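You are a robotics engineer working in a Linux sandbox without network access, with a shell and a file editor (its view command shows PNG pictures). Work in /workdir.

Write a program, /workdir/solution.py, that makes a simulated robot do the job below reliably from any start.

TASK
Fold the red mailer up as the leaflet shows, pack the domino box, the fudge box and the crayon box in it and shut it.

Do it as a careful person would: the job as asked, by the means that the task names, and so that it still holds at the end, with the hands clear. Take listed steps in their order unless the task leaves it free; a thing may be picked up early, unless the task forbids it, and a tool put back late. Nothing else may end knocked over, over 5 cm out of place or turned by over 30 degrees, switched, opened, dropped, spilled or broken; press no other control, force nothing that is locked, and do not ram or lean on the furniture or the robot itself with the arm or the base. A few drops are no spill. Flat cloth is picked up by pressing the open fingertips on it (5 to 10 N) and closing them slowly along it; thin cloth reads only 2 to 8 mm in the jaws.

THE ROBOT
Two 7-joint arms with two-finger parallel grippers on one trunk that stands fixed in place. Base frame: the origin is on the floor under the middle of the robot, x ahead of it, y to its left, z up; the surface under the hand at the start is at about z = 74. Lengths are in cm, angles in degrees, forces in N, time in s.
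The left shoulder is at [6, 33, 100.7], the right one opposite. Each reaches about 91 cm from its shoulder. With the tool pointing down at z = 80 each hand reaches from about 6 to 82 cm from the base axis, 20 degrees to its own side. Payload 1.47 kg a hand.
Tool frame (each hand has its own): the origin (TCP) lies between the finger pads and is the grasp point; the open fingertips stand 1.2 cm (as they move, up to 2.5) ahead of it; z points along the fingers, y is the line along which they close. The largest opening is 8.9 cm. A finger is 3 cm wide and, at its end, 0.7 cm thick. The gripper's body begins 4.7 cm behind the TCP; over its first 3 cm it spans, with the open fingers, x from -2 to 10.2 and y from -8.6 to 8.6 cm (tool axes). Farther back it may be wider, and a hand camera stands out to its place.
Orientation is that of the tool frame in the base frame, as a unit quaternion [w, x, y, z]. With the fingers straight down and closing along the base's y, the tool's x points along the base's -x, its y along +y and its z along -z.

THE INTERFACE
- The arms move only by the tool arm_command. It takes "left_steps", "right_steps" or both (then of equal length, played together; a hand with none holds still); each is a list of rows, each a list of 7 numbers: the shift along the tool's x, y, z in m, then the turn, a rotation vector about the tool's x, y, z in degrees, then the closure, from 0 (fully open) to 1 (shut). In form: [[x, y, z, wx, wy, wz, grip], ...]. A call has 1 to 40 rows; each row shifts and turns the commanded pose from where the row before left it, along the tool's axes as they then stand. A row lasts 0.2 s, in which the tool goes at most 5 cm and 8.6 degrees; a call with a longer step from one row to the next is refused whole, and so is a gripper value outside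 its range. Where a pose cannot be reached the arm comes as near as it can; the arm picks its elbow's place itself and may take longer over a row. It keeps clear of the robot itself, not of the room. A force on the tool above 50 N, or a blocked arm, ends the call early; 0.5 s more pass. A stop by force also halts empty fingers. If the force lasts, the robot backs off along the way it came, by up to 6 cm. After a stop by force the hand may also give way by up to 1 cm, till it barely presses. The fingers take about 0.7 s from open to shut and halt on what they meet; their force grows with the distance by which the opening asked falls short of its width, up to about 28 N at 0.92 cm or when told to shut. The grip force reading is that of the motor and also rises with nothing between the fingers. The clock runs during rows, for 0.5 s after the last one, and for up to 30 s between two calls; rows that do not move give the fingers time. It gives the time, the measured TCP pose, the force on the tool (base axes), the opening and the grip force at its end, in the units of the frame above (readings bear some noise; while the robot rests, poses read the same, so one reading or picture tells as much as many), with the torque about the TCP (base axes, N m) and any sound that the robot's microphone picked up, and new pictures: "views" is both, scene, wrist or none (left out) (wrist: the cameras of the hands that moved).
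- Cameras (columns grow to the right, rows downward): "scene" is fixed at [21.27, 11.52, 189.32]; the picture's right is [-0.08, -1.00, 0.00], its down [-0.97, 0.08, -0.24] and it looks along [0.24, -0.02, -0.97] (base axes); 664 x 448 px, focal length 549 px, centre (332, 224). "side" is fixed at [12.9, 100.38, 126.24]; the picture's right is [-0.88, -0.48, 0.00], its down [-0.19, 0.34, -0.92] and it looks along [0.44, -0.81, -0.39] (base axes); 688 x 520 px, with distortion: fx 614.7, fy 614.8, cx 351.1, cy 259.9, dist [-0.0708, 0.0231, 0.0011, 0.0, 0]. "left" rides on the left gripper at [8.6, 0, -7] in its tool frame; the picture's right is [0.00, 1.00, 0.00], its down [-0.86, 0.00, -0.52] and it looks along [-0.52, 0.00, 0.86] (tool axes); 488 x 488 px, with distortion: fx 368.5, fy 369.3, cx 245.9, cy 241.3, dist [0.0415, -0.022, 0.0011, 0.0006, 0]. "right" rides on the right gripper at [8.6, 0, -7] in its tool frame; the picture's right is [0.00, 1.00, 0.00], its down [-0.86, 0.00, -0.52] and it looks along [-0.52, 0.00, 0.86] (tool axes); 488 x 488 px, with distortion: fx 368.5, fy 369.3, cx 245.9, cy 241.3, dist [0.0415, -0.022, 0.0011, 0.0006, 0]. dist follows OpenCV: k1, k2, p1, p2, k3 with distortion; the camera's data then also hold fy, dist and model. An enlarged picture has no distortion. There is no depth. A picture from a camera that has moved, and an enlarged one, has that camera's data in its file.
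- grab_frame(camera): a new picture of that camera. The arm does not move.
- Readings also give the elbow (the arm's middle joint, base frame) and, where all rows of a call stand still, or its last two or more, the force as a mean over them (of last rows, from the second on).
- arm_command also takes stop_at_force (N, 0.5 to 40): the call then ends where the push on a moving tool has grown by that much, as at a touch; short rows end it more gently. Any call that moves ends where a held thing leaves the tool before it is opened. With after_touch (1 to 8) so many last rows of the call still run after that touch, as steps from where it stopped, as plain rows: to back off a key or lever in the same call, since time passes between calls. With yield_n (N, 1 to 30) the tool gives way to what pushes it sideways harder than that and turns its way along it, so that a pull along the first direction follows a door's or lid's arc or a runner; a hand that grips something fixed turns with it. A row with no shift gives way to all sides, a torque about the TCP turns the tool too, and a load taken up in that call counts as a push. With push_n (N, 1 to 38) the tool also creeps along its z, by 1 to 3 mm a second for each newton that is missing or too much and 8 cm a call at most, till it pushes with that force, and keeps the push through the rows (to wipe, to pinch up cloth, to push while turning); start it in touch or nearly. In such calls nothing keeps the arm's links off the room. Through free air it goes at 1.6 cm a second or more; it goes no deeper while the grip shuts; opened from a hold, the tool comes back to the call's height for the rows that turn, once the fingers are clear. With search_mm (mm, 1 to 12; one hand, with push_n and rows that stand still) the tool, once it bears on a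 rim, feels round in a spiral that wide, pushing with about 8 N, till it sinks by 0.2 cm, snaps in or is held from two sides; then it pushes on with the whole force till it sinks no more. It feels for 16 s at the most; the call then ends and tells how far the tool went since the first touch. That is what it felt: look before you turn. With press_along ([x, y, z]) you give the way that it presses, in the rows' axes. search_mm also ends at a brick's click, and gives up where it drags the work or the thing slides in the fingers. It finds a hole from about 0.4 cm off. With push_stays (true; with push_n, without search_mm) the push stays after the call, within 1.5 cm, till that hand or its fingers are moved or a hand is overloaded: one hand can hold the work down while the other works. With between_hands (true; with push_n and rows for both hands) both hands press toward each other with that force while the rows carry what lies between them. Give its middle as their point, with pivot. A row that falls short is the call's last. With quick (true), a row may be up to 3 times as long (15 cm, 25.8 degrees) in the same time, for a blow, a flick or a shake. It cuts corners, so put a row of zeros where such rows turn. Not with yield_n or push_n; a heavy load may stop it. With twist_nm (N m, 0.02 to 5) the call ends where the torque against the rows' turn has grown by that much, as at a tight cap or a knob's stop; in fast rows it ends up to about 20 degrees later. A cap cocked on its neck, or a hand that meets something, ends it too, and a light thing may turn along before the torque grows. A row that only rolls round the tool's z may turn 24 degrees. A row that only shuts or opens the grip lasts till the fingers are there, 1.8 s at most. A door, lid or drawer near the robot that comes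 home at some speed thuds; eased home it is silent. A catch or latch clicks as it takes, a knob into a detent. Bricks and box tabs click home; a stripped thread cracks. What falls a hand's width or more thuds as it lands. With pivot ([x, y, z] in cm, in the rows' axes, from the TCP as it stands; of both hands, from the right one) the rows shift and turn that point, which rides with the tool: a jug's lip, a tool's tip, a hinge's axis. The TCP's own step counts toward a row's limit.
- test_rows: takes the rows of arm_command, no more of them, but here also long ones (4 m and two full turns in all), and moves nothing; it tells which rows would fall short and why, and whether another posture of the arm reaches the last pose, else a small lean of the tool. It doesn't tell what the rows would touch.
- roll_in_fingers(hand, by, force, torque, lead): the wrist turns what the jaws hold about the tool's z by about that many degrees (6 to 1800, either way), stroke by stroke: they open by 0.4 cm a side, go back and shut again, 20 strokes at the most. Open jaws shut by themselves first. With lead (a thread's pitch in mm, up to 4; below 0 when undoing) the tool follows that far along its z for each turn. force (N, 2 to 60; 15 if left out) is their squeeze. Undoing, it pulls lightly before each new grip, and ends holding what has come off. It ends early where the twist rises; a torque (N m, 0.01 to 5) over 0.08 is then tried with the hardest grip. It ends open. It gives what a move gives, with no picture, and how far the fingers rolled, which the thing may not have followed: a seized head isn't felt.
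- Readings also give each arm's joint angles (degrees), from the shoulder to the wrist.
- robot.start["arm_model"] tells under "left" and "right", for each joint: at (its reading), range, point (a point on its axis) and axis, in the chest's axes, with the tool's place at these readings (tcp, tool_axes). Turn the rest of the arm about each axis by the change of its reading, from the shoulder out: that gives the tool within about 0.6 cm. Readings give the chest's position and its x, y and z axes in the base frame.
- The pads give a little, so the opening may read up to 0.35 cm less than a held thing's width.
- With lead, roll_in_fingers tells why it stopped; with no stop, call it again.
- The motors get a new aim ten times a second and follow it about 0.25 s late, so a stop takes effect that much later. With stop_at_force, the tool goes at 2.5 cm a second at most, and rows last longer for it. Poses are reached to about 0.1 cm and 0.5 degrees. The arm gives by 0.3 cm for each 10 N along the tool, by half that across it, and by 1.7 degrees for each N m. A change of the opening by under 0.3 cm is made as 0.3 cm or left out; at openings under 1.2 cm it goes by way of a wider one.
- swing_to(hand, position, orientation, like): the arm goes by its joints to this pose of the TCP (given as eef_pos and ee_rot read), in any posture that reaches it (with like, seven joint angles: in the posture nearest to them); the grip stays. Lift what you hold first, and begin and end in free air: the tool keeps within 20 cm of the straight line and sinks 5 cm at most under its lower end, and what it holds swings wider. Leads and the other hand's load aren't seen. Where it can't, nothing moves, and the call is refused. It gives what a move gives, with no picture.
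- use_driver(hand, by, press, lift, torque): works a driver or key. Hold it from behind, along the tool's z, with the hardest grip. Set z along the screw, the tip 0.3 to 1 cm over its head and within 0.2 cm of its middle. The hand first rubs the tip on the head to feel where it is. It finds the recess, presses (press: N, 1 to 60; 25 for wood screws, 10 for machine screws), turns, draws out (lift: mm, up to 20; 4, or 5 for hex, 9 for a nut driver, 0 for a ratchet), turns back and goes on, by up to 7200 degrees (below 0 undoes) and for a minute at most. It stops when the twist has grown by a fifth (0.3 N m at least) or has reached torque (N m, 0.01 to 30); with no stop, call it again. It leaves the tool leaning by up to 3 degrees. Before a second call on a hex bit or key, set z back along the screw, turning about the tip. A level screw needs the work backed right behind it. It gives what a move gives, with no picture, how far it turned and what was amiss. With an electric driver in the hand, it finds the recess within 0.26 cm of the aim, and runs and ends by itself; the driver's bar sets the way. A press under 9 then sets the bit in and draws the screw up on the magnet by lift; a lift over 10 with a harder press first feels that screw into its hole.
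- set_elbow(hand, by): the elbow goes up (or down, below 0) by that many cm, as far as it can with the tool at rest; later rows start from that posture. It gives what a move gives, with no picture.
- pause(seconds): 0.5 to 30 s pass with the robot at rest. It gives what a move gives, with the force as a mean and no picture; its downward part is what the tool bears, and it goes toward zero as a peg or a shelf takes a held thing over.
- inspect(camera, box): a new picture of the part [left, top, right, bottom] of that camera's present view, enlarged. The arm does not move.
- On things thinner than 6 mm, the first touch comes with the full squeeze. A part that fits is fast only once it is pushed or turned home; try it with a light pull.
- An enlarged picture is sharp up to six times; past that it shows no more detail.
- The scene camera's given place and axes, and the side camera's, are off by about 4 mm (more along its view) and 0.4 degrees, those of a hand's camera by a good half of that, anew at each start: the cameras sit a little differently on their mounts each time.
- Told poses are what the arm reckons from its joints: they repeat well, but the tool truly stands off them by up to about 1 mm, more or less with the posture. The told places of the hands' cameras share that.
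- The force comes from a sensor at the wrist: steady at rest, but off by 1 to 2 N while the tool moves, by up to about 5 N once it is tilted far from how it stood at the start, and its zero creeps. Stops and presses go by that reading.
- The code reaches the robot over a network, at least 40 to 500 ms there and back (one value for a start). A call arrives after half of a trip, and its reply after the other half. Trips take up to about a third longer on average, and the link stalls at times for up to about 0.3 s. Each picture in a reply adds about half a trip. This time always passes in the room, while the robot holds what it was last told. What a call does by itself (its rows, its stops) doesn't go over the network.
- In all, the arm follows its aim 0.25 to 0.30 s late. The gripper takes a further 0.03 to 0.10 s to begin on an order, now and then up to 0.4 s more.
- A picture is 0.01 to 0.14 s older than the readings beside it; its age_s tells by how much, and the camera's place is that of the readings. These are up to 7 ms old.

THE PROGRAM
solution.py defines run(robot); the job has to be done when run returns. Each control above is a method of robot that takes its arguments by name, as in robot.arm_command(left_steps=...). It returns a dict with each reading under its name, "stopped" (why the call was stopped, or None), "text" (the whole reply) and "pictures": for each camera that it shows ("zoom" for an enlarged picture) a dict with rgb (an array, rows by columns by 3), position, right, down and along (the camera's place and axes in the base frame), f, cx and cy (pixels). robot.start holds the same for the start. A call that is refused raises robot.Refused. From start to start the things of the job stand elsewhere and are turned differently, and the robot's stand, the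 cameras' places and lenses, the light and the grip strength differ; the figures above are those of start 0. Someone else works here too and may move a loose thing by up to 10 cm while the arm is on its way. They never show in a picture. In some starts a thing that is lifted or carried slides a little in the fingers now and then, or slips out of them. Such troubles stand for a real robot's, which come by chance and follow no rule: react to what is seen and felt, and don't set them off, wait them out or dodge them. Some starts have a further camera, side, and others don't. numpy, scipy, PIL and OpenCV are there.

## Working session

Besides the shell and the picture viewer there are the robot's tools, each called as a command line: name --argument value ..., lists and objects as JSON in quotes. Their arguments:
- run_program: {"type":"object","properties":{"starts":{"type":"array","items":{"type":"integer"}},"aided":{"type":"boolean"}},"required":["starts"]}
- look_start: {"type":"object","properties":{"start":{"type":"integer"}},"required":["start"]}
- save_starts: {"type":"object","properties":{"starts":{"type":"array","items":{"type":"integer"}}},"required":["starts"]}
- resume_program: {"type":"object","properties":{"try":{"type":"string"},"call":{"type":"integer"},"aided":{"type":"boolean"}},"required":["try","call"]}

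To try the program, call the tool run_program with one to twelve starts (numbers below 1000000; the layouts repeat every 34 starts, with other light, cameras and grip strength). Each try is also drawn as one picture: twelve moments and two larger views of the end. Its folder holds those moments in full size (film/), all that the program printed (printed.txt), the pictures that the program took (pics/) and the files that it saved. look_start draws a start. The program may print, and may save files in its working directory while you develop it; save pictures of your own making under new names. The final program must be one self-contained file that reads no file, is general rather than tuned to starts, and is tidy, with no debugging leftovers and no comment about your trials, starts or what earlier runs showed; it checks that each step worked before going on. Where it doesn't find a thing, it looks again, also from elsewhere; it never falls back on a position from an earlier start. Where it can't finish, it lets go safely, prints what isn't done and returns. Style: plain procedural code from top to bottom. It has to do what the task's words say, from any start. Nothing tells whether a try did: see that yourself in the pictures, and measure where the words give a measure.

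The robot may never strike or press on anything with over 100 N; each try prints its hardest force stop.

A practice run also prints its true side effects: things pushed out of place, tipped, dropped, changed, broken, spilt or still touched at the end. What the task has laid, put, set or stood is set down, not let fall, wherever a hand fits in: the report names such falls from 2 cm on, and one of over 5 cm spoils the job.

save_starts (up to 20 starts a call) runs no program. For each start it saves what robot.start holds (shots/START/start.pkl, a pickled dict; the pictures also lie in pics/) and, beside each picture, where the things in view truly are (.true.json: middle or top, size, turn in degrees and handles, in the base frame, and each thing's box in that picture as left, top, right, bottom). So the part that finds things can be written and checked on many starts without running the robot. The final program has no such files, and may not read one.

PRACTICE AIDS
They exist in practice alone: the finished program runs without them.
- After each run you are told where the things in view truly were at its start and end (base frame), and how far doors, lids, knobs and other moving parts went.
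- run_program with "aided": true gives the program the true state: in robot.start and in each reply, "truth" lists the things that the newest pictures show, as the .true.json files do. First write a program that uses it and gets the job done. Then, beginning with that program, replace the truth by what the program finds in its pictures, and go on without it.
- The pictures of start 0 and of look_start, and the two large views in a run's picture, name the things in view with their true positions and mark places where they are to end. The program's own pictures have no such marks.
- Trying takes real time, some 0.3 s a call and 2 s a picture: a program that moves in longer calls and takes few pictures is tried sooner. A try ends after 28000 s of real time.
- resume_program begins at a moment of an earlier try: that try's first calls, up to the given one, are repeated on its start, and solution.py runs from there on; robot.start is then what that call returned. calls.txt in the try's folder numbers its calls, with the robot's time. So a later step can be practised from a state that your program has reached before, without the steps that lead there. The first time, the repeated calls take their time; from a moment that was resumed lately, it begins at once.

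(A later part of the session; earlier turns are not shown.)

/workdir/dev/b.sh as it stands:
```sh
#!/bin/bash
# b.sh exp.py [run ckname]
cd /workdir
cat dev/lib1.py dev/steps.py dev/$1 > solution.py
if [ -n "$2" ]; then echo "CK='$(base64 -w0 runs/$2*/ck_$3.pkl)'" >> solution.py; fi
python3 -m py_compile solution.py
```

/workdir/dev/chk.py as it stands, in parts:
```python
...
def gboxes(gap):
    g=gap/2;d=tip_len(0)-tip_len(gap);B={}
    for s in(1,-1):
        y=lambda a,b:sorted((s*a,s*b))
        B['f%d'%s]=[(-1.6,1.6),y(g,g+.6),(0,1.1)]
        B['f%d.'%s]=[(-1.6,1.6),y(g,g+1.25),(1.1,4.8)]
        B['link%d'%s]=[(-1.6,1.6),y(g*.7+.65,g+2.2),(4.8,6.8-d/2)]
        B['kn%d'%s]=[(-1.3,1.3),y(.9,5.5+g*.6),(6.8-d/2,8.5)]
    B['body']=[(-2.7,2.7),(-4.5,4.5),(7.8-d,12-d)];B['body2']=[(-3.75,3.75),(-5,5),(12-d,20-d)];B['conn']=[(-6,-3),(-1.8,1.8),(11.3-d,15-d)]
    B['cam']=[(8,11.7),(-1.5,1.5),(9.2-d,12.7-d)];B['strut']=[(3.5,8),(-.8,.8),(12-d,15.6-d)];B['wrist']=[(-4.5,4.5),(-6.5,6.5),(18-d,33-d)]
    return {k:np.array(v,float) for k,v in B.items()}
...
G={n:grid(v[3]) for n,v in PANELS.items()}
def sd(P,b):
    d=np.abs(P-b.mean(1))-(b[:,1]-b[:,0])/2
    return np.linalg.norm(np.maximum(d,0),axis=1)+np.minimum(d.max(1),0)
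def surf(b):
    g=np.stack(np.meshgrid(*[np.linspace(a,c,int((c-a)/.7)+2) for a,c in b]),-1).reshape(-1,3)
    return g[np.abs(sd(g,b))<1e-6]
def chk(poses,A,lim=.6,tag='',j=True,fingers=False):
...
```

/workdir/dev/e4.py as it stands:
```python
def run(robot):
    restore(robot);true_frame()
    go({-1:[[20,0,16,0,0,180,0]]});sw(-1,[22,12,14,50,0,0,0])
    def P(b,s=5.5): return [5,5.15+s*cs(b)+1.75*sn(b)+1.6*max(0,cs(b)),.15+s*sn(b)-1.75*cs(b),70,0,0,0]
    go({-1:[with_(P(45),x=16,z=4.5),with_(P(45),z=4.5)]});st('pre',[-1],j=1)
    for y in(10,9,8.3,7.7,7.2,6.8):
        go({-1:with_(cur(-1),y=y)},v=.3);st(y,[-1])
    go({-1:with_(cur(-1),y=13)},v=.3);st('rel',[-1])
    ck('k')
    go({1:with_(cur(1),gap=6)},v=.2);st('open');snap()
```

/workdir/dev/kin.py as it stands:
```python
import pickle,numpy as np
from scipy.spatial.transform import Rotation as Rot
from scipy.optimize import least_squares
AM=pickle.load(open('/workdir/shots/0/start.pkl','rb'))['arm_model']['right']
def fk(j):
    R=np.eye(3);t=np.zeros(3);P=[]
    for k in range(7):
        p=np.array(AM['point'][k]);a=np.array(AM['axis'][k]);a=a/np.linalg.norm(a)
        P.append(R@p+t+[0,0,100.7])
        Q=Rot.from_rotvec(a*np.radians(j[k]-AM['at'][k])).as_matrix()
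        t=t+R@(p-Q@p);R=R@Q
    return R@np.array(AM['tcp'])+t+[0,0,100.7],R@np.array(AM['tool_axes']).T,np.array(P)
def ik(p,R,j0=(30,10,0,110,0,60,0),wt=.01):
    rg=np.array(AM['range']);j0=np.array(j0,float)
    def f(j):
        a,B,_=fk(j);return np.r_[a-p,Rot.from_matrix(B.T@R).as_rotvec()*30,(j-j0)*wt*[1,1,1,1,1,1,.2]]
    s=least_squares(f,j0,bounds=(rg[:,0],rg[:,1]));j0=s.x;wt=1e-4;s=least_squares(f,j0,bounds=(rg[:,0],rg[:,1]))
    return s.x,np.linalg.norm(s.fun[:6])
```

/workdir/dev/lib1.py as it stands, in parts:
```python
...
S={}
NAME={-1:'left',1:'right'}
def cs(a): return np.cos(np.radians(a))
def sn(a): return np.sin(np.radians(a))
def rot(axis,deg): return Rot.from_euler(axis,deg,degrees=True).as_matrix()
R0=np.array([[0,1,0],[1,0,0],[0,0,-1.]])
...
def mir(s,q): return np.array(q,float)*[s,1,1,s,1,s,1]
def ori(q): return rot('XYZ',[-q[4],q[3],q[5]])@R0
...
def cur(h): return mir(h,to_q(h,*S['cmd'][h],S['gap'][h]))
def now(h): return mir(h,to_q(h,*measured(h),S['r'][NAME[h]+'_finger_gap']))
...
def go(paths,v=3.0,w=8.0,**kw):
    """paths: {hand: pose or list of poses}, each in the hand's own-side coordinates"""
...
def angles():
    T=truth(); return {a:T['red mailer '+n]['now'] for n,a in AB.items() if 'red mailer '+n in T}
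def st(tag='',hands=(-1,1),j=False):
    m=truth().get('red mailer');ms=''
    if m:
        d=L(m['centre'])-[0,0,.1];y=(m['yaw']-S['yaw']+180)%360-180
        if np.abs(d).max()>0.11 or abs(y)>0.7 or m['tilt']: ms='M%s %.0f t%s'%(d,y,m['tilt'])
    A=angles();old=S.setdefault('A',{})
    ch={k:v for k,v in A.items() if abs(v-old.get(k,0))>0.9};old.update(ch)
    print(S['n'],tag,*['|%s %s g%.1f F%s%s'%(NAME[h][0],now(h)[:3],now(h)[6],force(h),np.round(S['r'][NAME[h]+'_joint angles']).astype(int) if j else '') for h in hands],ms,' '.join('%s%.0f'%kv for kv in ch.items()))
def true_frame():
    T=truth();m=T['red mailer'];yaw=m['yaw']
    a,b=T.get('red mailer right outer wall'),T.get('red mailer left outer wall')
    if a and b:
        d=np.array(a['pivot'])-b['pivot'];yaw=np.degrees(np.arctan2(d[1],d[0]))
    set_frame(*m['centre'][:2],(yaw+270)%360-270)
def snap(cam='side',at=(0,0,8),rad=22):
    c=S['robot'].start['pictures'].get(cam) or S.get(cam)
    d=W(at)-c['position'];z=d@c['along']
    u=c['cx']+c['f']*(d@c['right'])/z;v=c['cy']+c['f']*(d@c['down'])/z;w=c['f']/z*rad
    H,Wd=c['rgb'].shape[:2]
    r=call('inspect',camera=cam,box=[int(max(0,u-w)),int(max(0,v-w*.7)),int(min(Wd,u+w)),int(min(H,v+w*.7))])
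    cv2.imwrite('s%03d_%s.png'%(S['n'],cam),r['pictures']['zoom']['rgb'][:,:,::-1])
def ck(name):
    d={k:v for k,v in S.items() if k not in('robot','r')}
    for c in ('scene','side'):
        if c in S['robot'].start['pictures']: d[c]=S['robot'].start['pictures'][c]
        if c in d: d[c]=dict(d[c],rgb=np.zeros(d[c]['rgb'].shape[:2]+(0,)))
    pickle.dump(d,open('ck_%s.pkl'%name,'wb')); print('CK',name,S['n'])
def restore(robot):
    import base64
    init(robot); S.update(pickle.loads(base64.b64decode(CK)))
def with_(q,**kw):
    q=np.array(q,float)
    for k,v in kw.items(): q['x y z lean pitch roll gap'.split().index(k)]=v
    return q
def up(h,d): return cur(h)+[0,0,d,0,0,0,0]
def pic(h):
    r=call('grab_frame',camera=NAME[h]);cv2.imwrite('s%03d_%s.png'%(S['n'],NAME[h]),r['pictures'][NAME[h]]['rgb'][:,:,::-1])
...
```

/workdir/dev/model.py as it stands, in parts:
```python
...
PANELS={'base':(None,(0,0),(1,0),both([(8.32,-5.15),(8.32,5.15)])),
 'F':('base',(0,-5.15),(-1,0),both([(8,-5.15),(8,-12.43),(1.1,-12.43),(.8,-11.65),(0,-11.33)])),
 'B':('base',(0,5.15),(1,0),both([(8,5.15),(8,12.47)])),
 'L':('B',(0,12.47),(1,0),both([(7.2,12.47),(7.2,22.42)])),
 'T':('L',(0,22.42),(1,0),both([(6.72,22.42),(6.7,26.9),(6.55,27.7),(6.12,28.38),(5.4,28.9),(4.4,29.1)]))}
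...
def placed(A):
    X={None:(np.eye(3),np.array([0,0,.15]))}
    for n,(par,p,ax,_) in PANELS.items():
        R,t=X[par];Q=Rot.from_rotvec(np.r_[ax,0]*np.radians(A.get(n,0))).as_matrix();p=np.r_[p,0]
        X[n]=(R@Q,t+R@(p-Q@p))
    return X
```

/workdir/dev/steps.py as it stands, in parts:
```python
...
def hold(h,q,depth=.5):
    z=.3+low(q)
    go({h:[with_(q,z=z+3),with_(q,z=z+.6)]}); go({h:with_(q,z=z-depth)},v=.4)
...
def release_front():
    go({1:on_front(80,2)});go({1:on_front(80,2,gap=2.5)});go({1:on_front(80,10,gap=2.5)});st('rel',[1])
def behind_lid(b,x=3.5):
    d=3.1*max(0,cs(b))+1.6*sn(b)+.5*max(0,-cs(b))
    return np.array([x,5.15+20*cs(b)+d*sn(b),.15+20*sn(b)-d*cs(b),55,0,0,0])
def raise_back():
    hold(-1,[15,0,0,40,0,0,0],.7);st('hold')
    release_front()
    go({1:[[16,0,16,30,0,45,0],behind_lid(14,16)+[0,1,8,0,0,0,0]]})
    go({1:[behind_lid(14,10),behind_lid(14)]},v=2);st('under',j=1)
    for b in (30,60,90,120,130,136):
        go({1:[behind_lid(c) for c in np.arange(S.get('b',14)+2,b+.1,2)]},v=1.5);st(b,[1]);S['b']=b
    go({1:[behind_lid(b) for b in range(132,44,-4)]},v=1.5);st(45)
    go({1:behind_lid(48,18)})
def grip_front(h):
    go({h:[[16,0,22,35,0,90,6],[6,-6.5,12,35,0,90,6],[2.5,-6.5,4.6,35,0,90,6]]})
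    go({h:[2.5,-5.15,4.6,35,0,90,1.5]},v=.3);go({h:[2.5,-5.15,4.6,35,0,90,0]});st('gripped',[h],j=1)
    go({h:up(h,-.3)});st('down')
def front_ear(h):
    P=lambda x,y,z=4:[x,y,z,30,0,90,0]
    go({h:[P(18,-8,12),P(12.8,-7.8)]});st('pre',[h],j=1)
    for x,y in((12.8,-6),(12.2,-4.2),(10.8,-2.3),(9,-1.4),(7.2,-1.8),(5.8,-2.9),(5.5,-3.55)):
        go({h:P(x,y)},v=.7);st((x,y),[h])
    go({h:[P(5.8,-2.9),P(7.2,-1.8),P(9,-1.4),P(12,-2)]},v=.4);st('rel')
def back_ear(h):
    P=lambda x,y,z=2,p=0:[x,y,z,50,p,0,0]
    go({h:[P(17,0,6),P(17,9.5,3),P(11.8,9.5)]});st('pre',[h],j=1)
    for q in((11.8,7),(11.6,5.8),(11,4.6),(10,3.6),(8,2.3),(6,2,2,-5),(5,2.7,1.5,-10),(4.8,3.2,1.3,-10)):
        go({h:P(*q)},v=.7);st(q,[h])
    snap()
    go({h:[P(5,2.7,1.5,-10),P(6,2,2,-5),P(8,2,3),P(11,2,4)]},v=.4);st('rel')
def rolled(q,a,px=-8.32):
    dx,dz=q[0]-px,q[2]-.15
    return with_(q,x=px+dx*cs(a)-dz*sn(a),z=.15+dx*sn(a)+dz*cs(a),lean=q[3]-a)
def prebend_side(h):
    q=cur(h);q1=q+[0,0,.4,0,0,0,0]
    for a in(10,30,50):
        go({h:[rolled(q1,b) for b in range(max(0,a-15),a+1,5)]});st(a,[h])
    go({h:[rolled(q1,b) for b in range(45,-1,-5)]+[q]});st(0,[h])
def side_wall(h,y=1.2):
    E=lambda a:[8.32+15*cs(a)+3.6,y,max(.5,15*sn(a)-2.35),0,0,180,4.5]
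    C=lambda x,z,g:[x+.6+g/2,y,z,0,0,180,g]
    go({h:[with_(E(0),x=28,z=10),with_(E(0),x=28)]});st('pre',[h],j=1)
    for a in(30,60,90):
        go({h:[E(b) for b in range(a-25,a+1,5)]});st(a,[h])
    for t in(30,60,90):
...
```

```bash
cd /workdir && python3 - <<'EOF'
s=open('dev/steps.py').read()
s=s[:s.index('def raise_back')]+'''def raise_back():
    hold(-1,[15,0,0,40,0,0,0],.7);st('hold')
    release_front()
    go({1:[[16,0,16,30,0,45,0],behind_lid(14,16)+[0,1,8,0,0,0,0]]})
    go({1:[behind_lid(14,10),behind_lid(14)]},v=2);st('under',j=1)
    go({1:[behind_lid(b) for b in range(16,143,2)]},v=1.5);st(142);snap();st('',[])
    go({1:[behind_lid(b) for b in range(140,47,-4)]},v=1.5);st(45)
    go({1:behind_lid(48,18)})
HOLD=np.array([2.2,-5.32,5,45,-2,90,0])
def grip_front(h):
    go({h:[[18,0,20,45,0,90,6],[7,-6.5,11,45,0,90,6],with_(HOLD,y=-6.5,gap=6)]})
    go({h:with_(HOLD,gap=1.5)},v=.3);go({h:HOLD})
    go({h:up(h,-.3)});st('down')
def front_ear(h):
    P=lambda x,y,z=4:[x,y,z,30,0,90,0]
    go({h:[P(18,-8,12),P(12.8,-7.8)]})
    go({h:[P(x,y) for x,y in((12.8,-6),(12.2,-4.2),(10.8,-2.3),(9,-1.4),(7.2,-1.8),(5.8,-2.9),(5.5,-3.7))]},v=.7);st('fe',[h])
    go({h:[P(5.8,-2.9),P(7.2,-1.8),P(9,-1.4),P(12,-2)]},v=.5);st('rel')
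def back_ear(h,upright=0):
    P=lambda x,y,z=2,p=0:[x,y,z,50,p,0,0]
    go({h:[P(18,0,6),P(18,9.5,3),P(11.8,9.5)]});st('pre',[h],j=1)
    go({h:[P(*q) for q in((11.8,7),(11.6,5.8),(11,4.6),(10,3.6),(8,2.3),(6,1.8,2,-10))]},v=.7);st('mid',[h])
    for q in(((4.8,2.4,2,-15),(4.6,3.1,2,-15)) if upright else((4.5,2.5,1.5,-12),(4.2,3.3,1.2,-12))):
        go({h:P(*q)},v=.7);st(q,[h])
    go({h:[P(5,2.4,1.8,-12),P(6,1.8,2,-10),P(8,2,3),P(12,2,4)]},v=.5);st('rel')
def rolled(q,a,px=-8.32):
    dx,dz=q[0]-px,q[2]-.15
    e=Rot.from_matrix(rot('y',-a)@ori(q)@R0.T).as_euler('XYZ',degrees=True)
    return np.array([px+dx*cs(a)-dz*sn(a),q[1],.15+dx*sn(a)+dz*cs(a),e[1],-e[0],q[5]+(e[2]-q[5]+180)%360-180,q[6]])
def prebend_side(h):
    q=cur(h);q1=q+[0,0,.3,0,0,0,0]
    go({h:[rolled(q1,b) for b in range(0,46,5)]});st(45,[h],j=1)
    go({h:[rolled(q1,b) for b in range(40,-1,-5)]+[q]});st(0,[h])
def ear_pose(b,p,gap):
    n,r=4.15,1.7
    y=5.15+r*cs(b)-n*sn(b);z=.15+r*sn(b)+n*cs(b)
    return [8,y+.45*sn(p)-.9*cs(p),z-.45*cs(p)-.9*sn(p),0,-p,180,gap]
def grip_ears(h,b0=60):
    q=np.array(ear_pose(b0,30,4));print(q)
    go({h:[[14,-3,14,20,-10,60,0],[11,-3,14,0,-25,180,4],q+[0,-3.5,6,0,0,0,0]]});go({h:q},v=1);st('in',j=1)
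    go({h:[with_(q,gap=2),with_(q,gap=1.3)]});go({h:with_(q,gap=.1)});st('grip');print(S['r'][NAME[h]+'_grasp_force']);pic(-h)
    for t in(.25,.5,.75,1):
        go({h:ear_pose(b0+(96-b0)*t,30-18*t,.1)},v=.2);st(t)
    pic(-h)
def side_wall(h,y=1.2):
    E=lambda a:[8.32+15*cs(a)+3.6,y,max(.5,15*sn(a)-2.35),0,0,180,4.5]
    C=lambda x,z,g:[x+.6+g/2,y,z,0,0,180,g]
    go({h:[with_(E(0),x=28,z=10),with_(E(0),x=28)]});st('pre',[h],j=1)
    for a in(30,60,90):
        go({h:[E(b) for b in range(a-25,a+1,5)]});st(a,[h])
    for t in(30,60,90):
        go({h:[C(8.32-4.8*sn(b)+.15*cs(b),7.45+4.8*cs(b)+.15*sn(b),4.5+b/90) for b in range(t-20,t+1,10)]});st(t,[h])
    for q in((3.6,6,5.2),(4,4,4.5),(4.5,2.5,3.8)):
        go({h:C(*q)},v=.5);st(q,[h])
'''
open('dev/steps.py','w').write(s)
open('dev/e4.py','w').write('''def run(robot):
    restore(robot);true_frame()
    raise_back();true_frame()
    grip_front(1);go({-1:up(-1,8)});ck('d');true_frame()
    front_ear(-1);back_ear(-1);ck('f');true_frame()
    grip_ears(-1);ck('g')
''')
EOF
dev/b.sh e4.py 017 c
```

```text
(no output)
```

resume_program --try "017_start30" --call 32 --aided true

```text
start 30: the program ran to its end; ended at 150 s after 35 calls; force stops 0; side effects: mailer front is still touched; mailer left front ear is still touched; mailer left back ear is still touched; picture: runs/026_start30/film.png
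truly, at the start (base frame, cm): red mailer middle [50.0, 9.2, 74.1], turned -76.0 degrees; domino box middle [45.7, -30.0, 74.8], turned 128.0 degrees; red mailer inside top [50.4, 9.3, 74.3], turned -76.0 degrees; fudge box middle [57.9, 43.7, 74.8], turned -127.0 degrees; crayon box middle [69.4, -9.2, 74.8], turned 143.0 degrees; red mailer left wall top middle [46.1, 24.7, 74.1], turned to 0.0 degrees (shut 90.0, open 0.0); red mailer left inner wall middle [45.2, 28.5, 74.1], turned to 0.0 degrees (shut 90.0, open 0.0); red mailer left outer wall middle [47.1, 20.9, 74.1], turned to -0.0 degrees (shut 90.0, open 0.0); red mailer left back ear middle [55.9, 21.3, 74.1], turned to 0.0 degrees (shut 90.0, open 0.0); red mailer left front ear middle [39.1, 17.1, 74.1], turned to -0.0 degrees (shut 90.0, open 0.0); red mailer right inner wall middle [54.9, -10.0, 74.1], turned to 0.0 degrees (shut 90.0, open 0.0); red mailer right wall top middle [53.9, -6.3, 74.1], turned to 0.0 degrees (shut 90.0, open 0.0); red mailer right front ear middle [44.2, -2.8, 74.1], turned to -0.0 degrees (shut 90.0, open 0.0); red mailer right outer wall middle [53.0, -2.4, 74.1], turned to -0.0 degrees (shut 90.0, open 0.0); red mailer left lid wing middle [64.4, 23.1, 74.1], turned to 0.0 degrees (shut 90.0, open 0.0); red mailer back wall middle [58.6, 11.4, 74.1], turned to -0.0 degrees (shut 90.0, open 0.0)
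truly, at the end (base frame, cm): red mailer middle [45.0, 5.9, 74.1], turned -90.0 degrees; domino box middle [45.7, -30.0, 74.8], turned 128.0 degrees; red mailer inside top [45.4, 5.9, 74.3], turned -90.0 degrees; fudge box middle [57.9, 43.7, 74.8], turned -127.0 degrees; crayon box middle [75.5, 0.0, 74.8], turned 131.0 degrees; red mailer left back ear middle [48.6, 13.9, 78.0], turned to 90.7 degrees (shut 90.0, open 0.0); red mailer left front ear middle [42.1, 13.9, 77.7], turned to 90.5 degrees (shut 90.0, open 0.0); red mailer front wall middle [39.8, 5.9, 77.8], turned to 88.8 degrees (shut 90.0, open 0.0); red mailer left outer wall middle [45.0, 17.9, 74.1], turned to 0.0 degrees (shut 90.0, open 0.0); red mailer right front ear middle [39.8, -4.4, 77.6], turned to -0.5 degrees (shut 90.0, open 0.0); red mailer left wall top middle [45.0, 21.9, 74.2], turned to 0.1 degrees (shut 90.0, open 0.0); red mailer back wall middle [50.9, 5.9, 77.7], turned to 79.0 degrees (shut 90.0, open 0.0); red mailer left lid wing middle [52.4, 15.8, 86.1], turned to 1.3 degrees (shut 90.0, open 0.0); red mailer right outer wall middle [45.0, -6.1, 74.2], turned to 0.4 degrees (shut 90.0, open 0.0); red mailer left inner wall middle [45.0, 25.8, 74.2], turned to -0.1 degrees (shut 90.0, open 0.0); red mailer right back ear middle [50.9, -4.4, 77.6], turned to -0.8 degrees (shut 90.0, open 0.0)
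truly, parts that move: red mailer left wall top turns from 90 (shut) to 0 (open) degrees: 0 at the start, 0 to 1.4 on the way, 0.1 at the end; red mailer left inner wall turns from 90 (shut) to 0 (open) degrees: 0 at the start, -0.1 to 0 on the way, -0.1 at the end; red mailer left outer wall turns from 90 (shut) to 0 (open) degrees: -0 at the start, -0 to 2.5 on the way, 0 at the end; red mailer left back ear turns from 90 (shut) to 0 (open) degrees: 0 at the start, -1 to 158.6 on the way, 90.7 at the end; red mailer left front ear turns from 90 (shut) to 0 (open) degrees: -0 at the start, -0.6 to 172 on the way, 90.5 at the end; red mailer right inner wall turns from 90 (shut) to 0 (open) degrees: 0 at the start, 0 to 0 on the way, 0 at the end; red mailer right wall top turns from 90 (shut) to 0 (open) degrees: 0 at the start, 0 to 0.2 on the way, 0.1 at the end; red mailer right front ear turns from 90 (shut) to 0 (open) degrees: -0 at the start, -0.6 to -0 on the way, -0.5 at the end
34 hold |l [15.   0.   0.5] g0.0 F[ 1.  -5.5 15. ] |r [ 3.2 -5.4  2.5] g0.3 F[ 0.7 -1.4 11. ]  
37 rel |r [ 3.5 -6.9 10. ] g2.5 F[0.1 0.2 0.4]  F68 B20
39 under |l [15.1  0.1  0.5] g0.0 F[ 0.9 -5.5 15.8][  2  17  -3 138  63  47 -55] |r [ 3.7 25.4  2. ] g0.0 F[ 3.2 -1.4  4.9][ 15  60  -1  69  70  59 -30] M[-0.   0.1  0.2] 0 t1 B19 L-0 lO1
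41 142 |l [15.   0.1  0.5] g0.0 F[ 0.8 -5.  15.6] |r [ 3.6 -9.8 13.6] g0.0 F[ 0.9 -0.1  0.4]  L10 T2 lO-0
42   
43 45 |l [15.   0.1  0.5] g0.0 F[ 0.7 -4.7 15.2] |r [ 3.6 20.9 12.9] g0.0 F[ 0.8  0.  -0.4]  B65 L1 lbe-1
48 down |l [15.   0.1  0.5] g0.0 F[ 0.8 -3.6 14.6] |r [ 2.2 -5.3  5.1] g0.3 F[ 4.3 -2.8  9.2]  F88
CK d 49
51 fe |l [ 5.5 -3.6  4. ] g0.0 F[ 2.   1.6 -0.1]  B64 lfe172
52 rel |l [12.  -2.1  4. ] g0.0 F[ 0.1 -0.5 -0.3] |r [ 2.2 -5.3  5.1] g0.3 F[ 2.1 -0.9  6.1]  lfe89
53 pre |l [11.9  9.5  1.9] g0.0 F[ 0.8 -0.9 -0.4][  5  31  -8 118  68  61 -53]  
54 mid |l [6.1 1.8 1.9] g0.0 F[ 2.8 -1.1 -0.9]  B70 lbe129 lW2
55 (4.5, 2.5, 1.5, -12) |l [4.8 2.6 1.5] g0.0 F[ 5.1 -1.9 -0.7] M[0.3 0.4 0.1] -2 t1 lbe147
56 (4.2, 3.3, 1.2, -12) |l [4.4 3.3 1.1] g0.0 F[ 4.8 -2.8 -1.2] M[0.4 0.4 0.1] -2 t0 B68 lbe159
57 rel |l [12.   2.1  3.9] g0.0 F[ 0.5 -1.  -0.3] |r [ 2.2 -5.2  5.1] g0.3 F[ 2.5 -0.2  6.3] M[ 0.1  0.2 -0. ] 0 t0 B61 lbe82
CK f 57
[  8.    1.9   2.9   0.  -30.  180.    4. ]
59 in |l [8.  2.  2.8] g4.0 F[ 0.2 -0.6  0. ][-21  14  44 143 -97  19 -69] |r [ 2.1 -5.4  5.1] g0.3 F[ 2.2 -0.1  5.4][  24   13   14  138   94   30 -140]  
61 grip |l [8.1 1.9 2.8] g0.3 F[ 1.  -0.3 -0.1] |r [ 2.1 -5.4  5.1] g0.3 F[ 1.8 -0.2  5.6]  lfe90 lbe90
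22.9
63 0.25 |l [8.1 1.7 2.8] g0.3 F[1.5 3.6 4.4] |r [ 2.1 -5.5  5.1] g0.3 F[ 2.5 -1.1  6.5]  
64 0.5 |l [8.1 1.4 2.5] g0.3 F[2.3 4.4 9.6] |r [ 2.1 -5.5  5.1] g0.3 F[ 2.5 -1.   6.5] M[-0.1 -0.2 -0. ] 1 t0 B66
65 0.75 |l [8.1 1.  2. ] g0.3 F[ 2.9  5.2 10.4] |r [ 2.1 -5.5  5.1] g0.3 F[ 2.3 -0.6  6.3] M[-0.1 -0.2 -0. ] 1 t0 B72
66 1 |l [8.  0.8 1.6] g0.3 F[ 3.7  4.4 16.2] |r [ 2.2 -5.4  5.1] g0.3 F[1.4 0.7 5.9] M[-0.1 -0.2 -0. ] 1 t0 B79
CK g 67
```

```bash
cd /workdir && python3 - <<'EOF'
s=open('dev/steps.py').read()
s=s[:s.index('def side_wall')]+'''def relax(h,dz=-.2):
    q=now(h);go({h:with_(cur(h),x=q[0],y=q[1],z=q[2]+dz)})
def side_wall(h,y=.3):
    E=lambda a:[8.32+15*cs(a)+3.6,y,max(.5,15*sn(a)-2.35),0,0,180,4.5]
    C=lambda x,z,g:[x+.6+g/2,y,z,0,0,180,g]
    go({h:[[20,0,12,20,0,60,0],with_(E(0),x=28,z=10),with_(E(0),x=28)]});st('pre',[h],j=1)
    go({h:[E(b) for b in range(5,91,5)]});st(90,[h])
    go({h:[C(8.32-4.8*sn(b)+.15*cs(b),7.45+4.8*cs(b)+.15*sn(b),4.5+b/90) for b in range(10,91,10)]});st('flat',[h])
    go({h:[C(3.6,6,5.2),C(4,4,4.5),C(4.5,2.8,3.8)]},v=.5);st('plough',[h])
    P=lambda g,z=2.8:[8.5-max(g,1)/2,y,z,0,0,180,g]
    go({h:[P(2.5),P(1.4)]},v=.2);go({h:P(0)});st('pinch',[h])
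    for z in(2.4,2,1.6):
        go({h:P(0,z)},v=.15);st(z,[h])
    go({h:P(0,now(h)[2])});go({h:with_(cur(h),gap=2.8)});go({h:up(h,8)});st('out')
    go({h:[7.7,0,9.5,0,0,180,0]});go({h:[7.7,0,8,0,0,180,0]});go({h:[7.7,0,6.8,0,0,180,0]},v=.2);st('press',[h])
    go({h:up(h,4)});st('up')
'''
open('dev/steps.py','w').write(s)
open('dev/e4.py','w').write('''def run(robot):
    restore(robot)
    for k in range(5):
        if angles().get('B',0)>85.5: break
        go({-1:cur(-1)+[0,-.15,-.25,0,0,0,0]},v=.1);st(k)
    relax(-1);st('relax')
    go({1:with_(cur(1),gap=2.5)});go({1:cur(1)+[4,0,5,0,0,0,0]});st('free');true_frame();snap();ck('h')
    go({1:[18,-8,12,30,0,90,0]})
    front_ear(1);back_ear(1,1);go({1:[20,0,14,40,0,0,0]});go({1:[30,0,20,40,0,0,0]});ck('i');snap()
    prebend_side(-1);true_frame();side_wall(1);ck('j');snap()
''')
EOF
dev/b.sh e4.py 026 g
```

```text
(no output)
```

resume_program --try "026_start30" --call 67 --aided true

```text
start 30: the program ran to its end; ended at 225 s after 39 calls; force stops 0; side effects: mailer left front ear is still touched; mailer left back ear is still touched; mailer right dust is still touched; picture: runs/027_start30/film.png
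truly, at the start (base frame, cm): red mailer middle [50.0, 9.2, 74.1], turned -76.0 degrees; domino box middle [45.7, -30.0, 74.8], turned 128.0 degrees; red mailer inside top [50.4, 9.3, 74.3], turned -76.0 degrees; fudge box middle [57.9, 43.7, 74.8], turned -127.0 degrees; crayon box middle [69.4, -9.2, 74.8], turned 143.0 degrees; red mailer left wall top middle [46.1, 24.7, 74.1], turned to 0.0 degrees (shut 90.0, open 0.0); red mailer left inner wall middle [45.2, 28.5, 74.1], turned to 0.0 degrees (shut 90.0, open 0.0); red mailer left outer wall middle [47.1, 20.9, 74.1], turned to -0.0 degrees (shut 90.0, open 0.0); red mailer left back ear middle [55.9, 21.3, 74.1], turned to 0.0 degrees (shut 90.0, open 0.0); red mailer left front ear middle [39.1, 17.1, 74.1], turned to -0.0 degrees (shut 90.0, open 0.0); red mailer right inner wall middle [54.9, -10.0, 74.1], turned to 0.0 degrees (shut 90.0, open 0.0); red mailer right wall top middle [53.9, -6.3, 74.1], turned to 0.0 degrees (shut 90.0, open 0.0); red mailer right front ear middle [44.2, -2.8, 74.1], turned to -0.0 degrees (shut 90.0, open 0.0); red mailer right outer wall middle [53.0, -2.4, 74.1], turned to -0.0 degrees (shut 90.0, open 0.0); red mailer left lid wing middle [64.4, 23.1, 74.1], turned to 0.0 degrees (shut 90.0, open 0.0); red mailer back wall middle [58.6, 11.4, 74.1], turned to -0.0 degrees (shut 90.0, open 0.0)
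truly, at the end (base frame, cm): red mailer middle [45.2, 5.6, 74.2], turned -88.0 degrees; domino box middle [45.9, -27.2, 74.8], turned 129.0 degrees; red mailer inside top [45.6, 5.6, 74.3], turned -88.0 degrees; fudge box middle [57.9, 43.7, 74.8], turned -127.0 degrees; crayon box middle [75.5, 0.0, 74.8], turned 131.0 degrees; red mailer left back ear middle [48.2, 13.7, 77.8], turned to 87.8 degrees (shut 90.0, open 0.0); red mailer left front ear middle [42.2, 13.6, 77.7], turned to 87.3 degrees (shut 90.0, open 0.0); red mailer right lid wing middle [48.5, -1.0, 86.4], turned to 101.7 degrees (shut 90.0, open 0.0); red mailer left outer wall middle [44.9, 17.6, 74.2], turned to 0.5 degrees (shut 90.0, open 0.0); red mailer right inner wall middle [45.5, -2.6, 81.6], turned to 48.1 degrees (shut 90.0, open 0.0); red mailer right wall top middle [45.6, -6.3, 80.7], turned to 64.3 degrees (shut 90.0, open 0.0); red mailer left wall top middle [44.8, 21.5, 74.2], turned to 0.1 degrees (shut 90.0, open 0.0); red mailer back wall middle [50.7, 5.7, 77.8], turned to 85.7 degrees (shut 90.0, open 0.0); red mailer front wall middle [40.1, 5.4, 77.8], turned to 90.0 degrees (shut 90.0, open 0.0); red mailer right front ear middle [42.6, -2.6, 77.7], turned to 87.0 degrees (shut 90.0, open 0.0); red mailer lid middle [51.0, 5.7, 86.4], turned to 4.3 degrees (shut 90.0, open 0.0)
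truly, parts that move: red mailer left wall top turns from 90 (shut) to 0 (open) degrees: 0 at the start, 0 to 1.4 on the way, 0.1 at the end; red mailer left inner wall turns from 90 (shut) to 0 (open) degrees: 0 at the start, -0.1 to 0 on the way, -0.1 at the end; red mailer left outer wall turns from 90 (shut) to 0 (open) degrees: -0 at the start, -0 to 2.5 on the way, 0.5 at the end; red mailer left back ear turns from 90 (shut) to 0 (open) degrees: 0 at the start, -1 to 158.6 on the way, 87.8 at the end; red mailer left front ear turns from 90 (shut) to 0 (open) degrees: -0 at the start, -0.6 to 172 on the way, 87.3 at the end; red mailer right inner wall turns from 90 (shut) to 0 (open) degrees: 0 at the start, 0 to 71.3 on the way, 48.1 at the end; red mailer right wall top turns from 90 (shut) to 0 (open) degrees: 0 at the start, 0 to 98 on the way, 64.3 at the end; red mailer right front ear turns from 90 (shut) to 0 (open) degrees: -0 at the start, -0.6 to 166.6 on the way, 87 at the end
4  5.1] g0.4 F[1.7 1.4 6.3] M[-0.1 -0.3 -0. ] 1 t0 F90 B85
71 3 |l [8.  0.5 0.8] g0.3 F[ 2.6  8.1 20.3] |r [ 2.2 -5.4  5.1] g0.4 F[1.6 1.8 6. ] M[-0.1 -0.3 -0. ] 1 t0 B88
72 relax |l [8.  0.5 0.9] g0.3 F[ 2.6 -3.1  8.6] |r [ 2.2 -5.5  5.1] g0.3 F[ 1.9 -0.2  6.4] M[-0.1 -0.3 -0. ] 1 t0 
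74 free |l [8.  0.5 0.8] g0.3 F[ 1.9 -2.   7.3] |r [ 6.3 -5.7  9.7] g2.5 F[ 1.  -0.2 -0.3] M[ 0.  -0.3 -0. ] -0 t0 
CK h 75
78 fe |r [ 5.5 -3.8  4.1] g0.0 F[ 0.8  1.6 -0.3] M[-0.1 -0.4 -0. ] -2 t0 B89 rfe167 lfe93 lbe92
79 rel |l [7.9 0.8 0.8] g0.3 F[ 0.5 -0.5  5.1] |r [12.  -2.1  4.1] g0.0 F[-0.2 -0.1 -0.1] M[-0.1 -0.3 -0. ] -2 t0 rfe85
80 pre |r [11.8  9.4  2.1] g0.0 F[ 0.7 -0.3  0. ][  9  31   4 118  75  48 -48] M[-0.1 -0.3 -0. ] -1 t0 
81 mid |r [6.3 1.6 1.9] g0.0 F[ 4.9 -0.1 -2.8] M[-0.3  0.1  0.3] -0 t2 F91 lfe92 rbe128 lO2 rW56
82 (4.8, 2.4, 2, -15) |r [5.  2.1 1.9] g0.0 F[ 3.6 -1.  -1.6] M[-0.2  0.2  0.2] 1 t1 rfe98 lfe90 rbe148 lbe91 rW77
83 (4.6, 3.1, 2, -15) |r [4.7 2.8 2. ] g0.0 F[ 2.5 -1.9 -1.1] M[-0.   0.5  0.2] 3 t1 rfe102 lfe88 rbe154 lbe89 rW83
84 rel |l [7.9 0.8 0.7] g0.3 F[-0.1  1.1  3.1] |r [12.   1.9  4.1] g0.0 F[ 0.7 -0.1 -0.4] M[0.2 0.2 0.1] 2 t0 rfe84 rbe81 lO1 rW34
CK i 86
88 45 |l [ 2.7  0.8 12.2] g0.3 F[0.3 0.4 1.5][  12   34   48  102  -55   96 -108] M[ 2.6 -0.1  6. ] -0 t44 L-1 lfe90 rbe84 lbe90
89 0 |l [8.  0.8 0.8] g0.3 F[ 0.5 -1.1  3.1]  rbe81
90 pre |r [28.2  0.7  1.3] g4.8 F[ 6.8  1.1 14.6][  13    9    3  143   -2   28 -162] M[ 0.  0. -0.] 1 t0 
91 90 |r [11.9  0.2 12.7] g4.5 F[ 1.9 -0.1  1.1]  rO86 rT6 rI5 rW86
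92 flat |r [6.7 0.2 7.7] g5.4 F[-0.1 -0.1  2.4] M[-0.3 -0.  -0. ] 0 t0 L-2 rfe89 lfe92 rbe89 lbe91 rO89 rT70 rI12 rW168
93 plough |r [6.3 1.2 5.1] g3.8 F[ 1.6  0.6 30.2] M[-0.3 -0.  -0. ] 0 t0 rT98 rI32 rW146
95 pinch |r [7.3 0.7 3.8] g2.0 F[-5.5  2.4 12.8] M[-0.2 -0.  -0. ] 0 t0 rT95 rI68 rW142
96 2.4 |r [7.3 0.7 3.8] g2.0 F[-2.9 -0.9 20.8] M[-0.2 -0.  -0. ] 0 t0 
97 2 |r [7.3 0.7 3.8] g2.0 F[ 0.2 -4.  29.3] M[-0.2 -0.  -0. ] 0 t0 rT94 rI70 rW141
98 1.6 |r [7.3 0.7 3.8] g2.0 F[ 3.1 -7.1 37.3] M[-0.2 -0.  -0. ] 0 t0 
101 out |l [7.9 0.8 0.8] g0.3 F[-0.4 -0.6  6. ] |r [ 8.   0.1 11.7] g2.8 F[ 0.1 -0.5 -0.1] M[0.2 0.2 0.1] 2 t0 L-1 lfe88 lbe88 rT65 rI43 rW115
104 press |r [6.8 0.2 9.2] g0.0 F[  4.2 -14.8  36.7] M[0.5 1.  0.2] 7 t2 L23 rfe88 lfe84 rbe87 lbe86 rO64 rT54 rI61 rW117
105 up |l [7.9 0.8 0.9] g0.3 F[-1.2  0.2  6.2] |r [ 7.7 -0.1 10.9] g0.0 F[ 0.5 -1.   0.5] M[0.2 0.4 0.1] 3 t0 F90 B86 L4 lfe87 lbe88 rT64 rI48 rW102
CK j 105
```

```bash
cd /workdir
python3 - <<'EOF'
s=open('dev/chk.py').read()
a=s.index("        B['f%d.'");b=s.index("    B['body']")
s=s[:a]+'''        B['f%d.'%s]=[(-1.6,1.6),y(g,g+1.25),(1.1,4.4)]
        B['link%d'%s]=[(-1.6,1.6),y(g+.65,g+2.3),(4.4,5.4)]
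        B['lnk%d'%s]=[(-1.6,1.6),y(g*.8+.8,g+3.3),(5.4,6.9)]
        th=48.7*gap/8.88;hh=6.1+5.5*cs(th-8.55)+2*sn(th)-3.5*cs(th)
        B['kn%d'%s]=[(-.8,.8),y(2,3.7+2*cs(th)+3.5*sn(th)+g*.2),(hh-1.5,hh+2)]
'''+s[b:]
s+='''
def sweep(h,path,As,other=None,lim=.8,tag='',skip=()):
    path=np.array(path,float);best={}
    if isinstance(As,dict): As=[As]*len(path)
    for i in range(len(path)-1):
        n=int(max(np.linalg.norm(path[i+1,:3]-path[i,:3])/.5,np.abs(path[i+1,3:6]-path[i,3:6]).max()/6))+2
        for u in np.linspace(0,1,n):
            q=mir(h,path[i]*(1-u)+path[i+1]*u);A={k:As[i].get(k,0)*(1-u)+As[i+1].get(k,0)*u for k in PANELS};X=placed(A)
            R,t,B=ori(q)*[1,1,-1],q[:3],gboxes(q[6])
            def note(n,d):
                if d[0]<best.get(n,(9,))[0]: best[n]=(d[0],d[1],i+u)
            for n in PANELS:
                P=(G[n]@X[n][0].T+X[n][1]-t)@R
                note(n,min((sd(P,b).min()-.15,k) for k,b in B.items() if not(n in skip and k[0]=='f')))
            C={k:np.array(np.meshgrid(*b)).reshape(3,-1).T@R.T+t for k,b in B.items()}
            note('table',min((c[:,2].min()-1.2,k) for k,c in C.items() if k[0]!='f'))
            if other is not None:
                o=mir(-h,other);R2,t2,B2=ori(o)*[1,1,-1],o[:3],gboxes(o[6])
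                note('other',min((sd((surf(b)@R.T+t-t2)@R2,b2).min()-2,k+'/'+k2) for k,b in B.items() if k[0] in'bcwk' for k2,b2 in B2.items() if k2[0] in 'bcwk'))
    print(tag,'; '.join('%s-%s %.1f@%.1f'%(n,v[1],v[0],v[2]) for n,v in best.items() if v[0]<lim))
'''
s=s.replace("int((c-a)/.7)+2","int((c-a)/1.5)+2")
open('dev/chk.py','w').write(s)
EOF
cat > tmp/c1.py <<'EOF'
exec(open('/workdir/dev/chk.py').read())
E=[8,.5,.8,0,-12,180,.3]
A=dict(F=89,B=88,lfe=90,lbe=90,rfe=88)
xy=((12.8,7.8),(12.8,6),(12.2,4.2),(10.8,2.3),(9,1.4),(7.2,1.8),(5.8,2.9),(5.5,3.7));es=(0,0,24,63,95,128,162,172)
for lean,z0,z1,dx in((70,4,3,-.8),(65,3.5,2.5,-.7),(75,4.5,3.5,-1)):
    P=[[x+dx,y,z0+(z1-z0)*i/7,lean,0,90,0] for i,(x,y) in enumerate(xy)]
    sweep(1,P,[dict(A,rbe=e) for e in es],tag=lean,skip=['rbe','B'])
    sweep(1,P,[dict(A,rbe=e,rfe=0) for e in es],tag='rfe0',skip=['rbe','B'])
    chk({1:P[0]},A,lim=-9);chk({1:P[-1]},A,lim=-9)
print('leaning')
P=lambda x,y,z=2,p=0:[x,y,z,50,p,0,0]
sweep(1,[P(*q) for q in((11.8,9.5),(11.8,7),(11.6,5.8),(11,4.6),(10,3.6),(8,2.3),(6,1.8,2,-10),(4.5,2.5,1.5,-12),(4.2,3.3,1.2,-12))],[dict(A,B=b,rbe=e) for b,e in((64,0),(69,10),(79,20),(81,42),(82,64),(81,97),(70,129),(69,147),(68,159))],skip=['rbe','B'])
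EOF
python3 tmp/c1.py
```

```text
70 B-link1 0.1@7.0; rfe-f-1. 0.7@4.2; rbe-link1 0.3@7.0; rW-cam 0.3@7.0; table-conn 0.0@7.0
rfe0 B-link1 0.1@7.0; rbe-link1 0.3@7.0; rW-cam 0.3@7.0; table-conn 0.0@7.0
 r j[ -19   37   18  121   72   64 -152] e0.0
 r j[  -8   34   17  127   85   61 -158] e0.0
65 base-f-1 0.8@7.0; B-link1 -0.0@7.0; rfe-f-1. 0.7@4.2; rbe-link1 0.1@7.0; rW-cam 0.3@7.0; table-conn 0.6@7.0
rfe0 base-f-1 0.8@7.0; B-link1 -0.0@7.0; rbe-link1 0.1@7.0; rW-cam 0.3@7.0; table-conn 0.6@7.0
 r j[ -15   34   15  122   72   61 -150] e0.0
 r j[-64  86  65 134 -32  17 -80] e0.0
75 B-link1 0.2@7.0; rfe-f-1. 0.7@4.2; rbe-link1 0.3@7.0; rW-cam 0.3@7.0; rT-conn 0.7@7.0; rI-conn 0.3@7.0; table-conn -0.6@7.0
rfe0 B-link1 0.2@7.0; rbe-link1 0.3@7.0; rW-cam 0.3@7.0; rT-conn 0.7@7.0; rI-conn 0.3@7.0; table-conn -0.6@7.0
 r j[ -24   40   22  119   71   67 -154] e0.0
 r j[ -13   37   20  126   84   63 -161] e0.0
leaning
 base-f1 0.2@8.0; rfe-link-1 -0.0@6.0; rW-cam -1.0@6.8; rO-kn1 0.6@8.0; table-kn1 -0.3@8.0
```

```bash
cd /workdir && python3 - <<'EOF'
s=open('dev/steps.py').read()
a=s.index('def back_ear');b=s.index('def rolled')
s=s[:a]+'''def back_ear(h,upright=0):
    P=lambda x,y,z=3:[x,y,z,65,0,90,0]
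    go({h:[P(18,0,6),P(17,8.7,4),P(12.2,8.7,3.5)]});st('pre',[h],j=1)
    go({h:[P(12.1,6,3.5),P(11.5,4.2,3.5),P(10.1,2.3),P(8.3,1.6),P(6.5,1.8)]},v=.7);st('mid',[h])
    for q in(((5.1,2.9),(4.8,3.8)) if upright else((4.8,3,2.3),(4.2,4.1,2))):
        go({h:P(*q)},v=.7);st(q,[h])
    go({h:[P(5,2.9,2.5),P(6.5,1.8),P(8.3,1.6),P(13,2,4)]},v=.5);st('rel')
'''+s[b:]
a=s.index('def grip_ears')
s=s[:a]+'''def grip_ears(h,b0=60):
    q=np.array(ear_pose(b0,30,4))+[0,.1,.4,0,0,0,0]
    go({h:[[18,0,8,60,0,90,0],[14,-3,14,20,-15,90,0],[11,-3,14,0,-25,180,4],q+[0,-3.5,6,0,0,0,0]]});go({h:q},v=1);st('in',j=1)
    go({h:[with_(q,gap=2),with_(q,gap=1.3)]});go({h:with_(q,gap=0)});st('grip')
    go({h:cur(h)+[0,-1.6,-1.95,0,16,0,0]},v=.2);st('drag')
    for k in range(7):
        if angles().get('B',0)>85.5: break
        go({h:cur(h)+[0,-.15,-.25,0,0,0,0]},v=.1);st(k,[h])
    relax(h);st('relax')
def relax(h,dz=-.2):
    q=now(h);go({h:with_(cur(h),x=q[0],y=q[1],z=q[2]+dz)})
def side_wall(h,y=.3,p=-14):
    E=lambda a:[8.32+15*cs(a)+3.6,y,max(2.4,15*sn(a)-2.35),0,p,180,4.5]
    C=lambda x,z,g:[x+.6+g/2,y,z,0,p,180,g]
    go({h:[with_(E(0),x=28,z=10),with_(E(0),x=28)]});st('pre',[h],j=1)
    go({h:[E(b) for b in range(15,91,5)]});st(90,[h])
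    go({h:[C(8.32-4.8*sn(b)+.15*cs(b),7.8+4.8*cs(b)+.15*sn(b),4.5+b/90) for b in range(10,91,10)]});st('flat',[h])
    go({h:[C(3.6,6,5.2),C(4,4,4.5),C(4.5,2.8,3.8)]},v=.5);st('plough',[h])
    P=lambda g,z=2.8:[8.5-max(g,1)/2,y,z,0,p,180,g]
    go({h:[P(2.5),P(1.4)]},v=.2);go({h:P(0)});st('pinch',[h])
    for z in(2.4,2,1.6):
        go({h:P(0,z)},v=.15);st(z,[h])
    go({h:P(0,now(h)[2])});go({h:with_(cur(h),gap=2.8)});go({h:up(h,8)});st('out')
    T=lambda z:[7.7,1.5,z,0,p,180,0]
    go({h:T(10)});go({h:T(8.4)});go({h:T(7)},v=.2);st('press',[h])
    go({h:T(10)});st('up')
def pinch_side(h):
    q=np.array([8,.3,3.5,0,-14,180,0])
    go({h:[with_(q,z=10,gap=4),with_(q,gap=4)]},v=1.5);go({h:q});go({h:up(h,-.3)});st('pinched')
def let_go(h,gap=3):
    go({h:with_(cur(h),gap=gap)});q=cur(h);go({h:np.r_[q[:3]-9*ori(q)[:,2],q[3:]]})
'''
open('dev/steps.py','w').write(s)
open('dev/e4.py','w').write('''def run(robot):
    restore(robot);true_frame()
    front_ear(-1);back_ear(-1);ck('f');true_frame()
    grip_ears(-1,angles()['B']);let_go(1);ck('g');true_frame()
    front_ear(1);back_ear(1,1);go({1:[[20,0,12,50,0,90,0],[26,-2,20,0,-14,180,4.5]]});ck('i')
    prebend_side(-1);true_frame();side_wall(1);ck('j');snap();true_frame()
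    pinch_side(1);let_go(-1);go({-1:[26,-2,20,0,-14,180,4.5]});st('',j=1)
    prebend_side(1);true_frame();side_wall(-1);ck('k');snap()
''')
EOF
dev/b.sh e4.py 026 d
```

```text
(no output)
```

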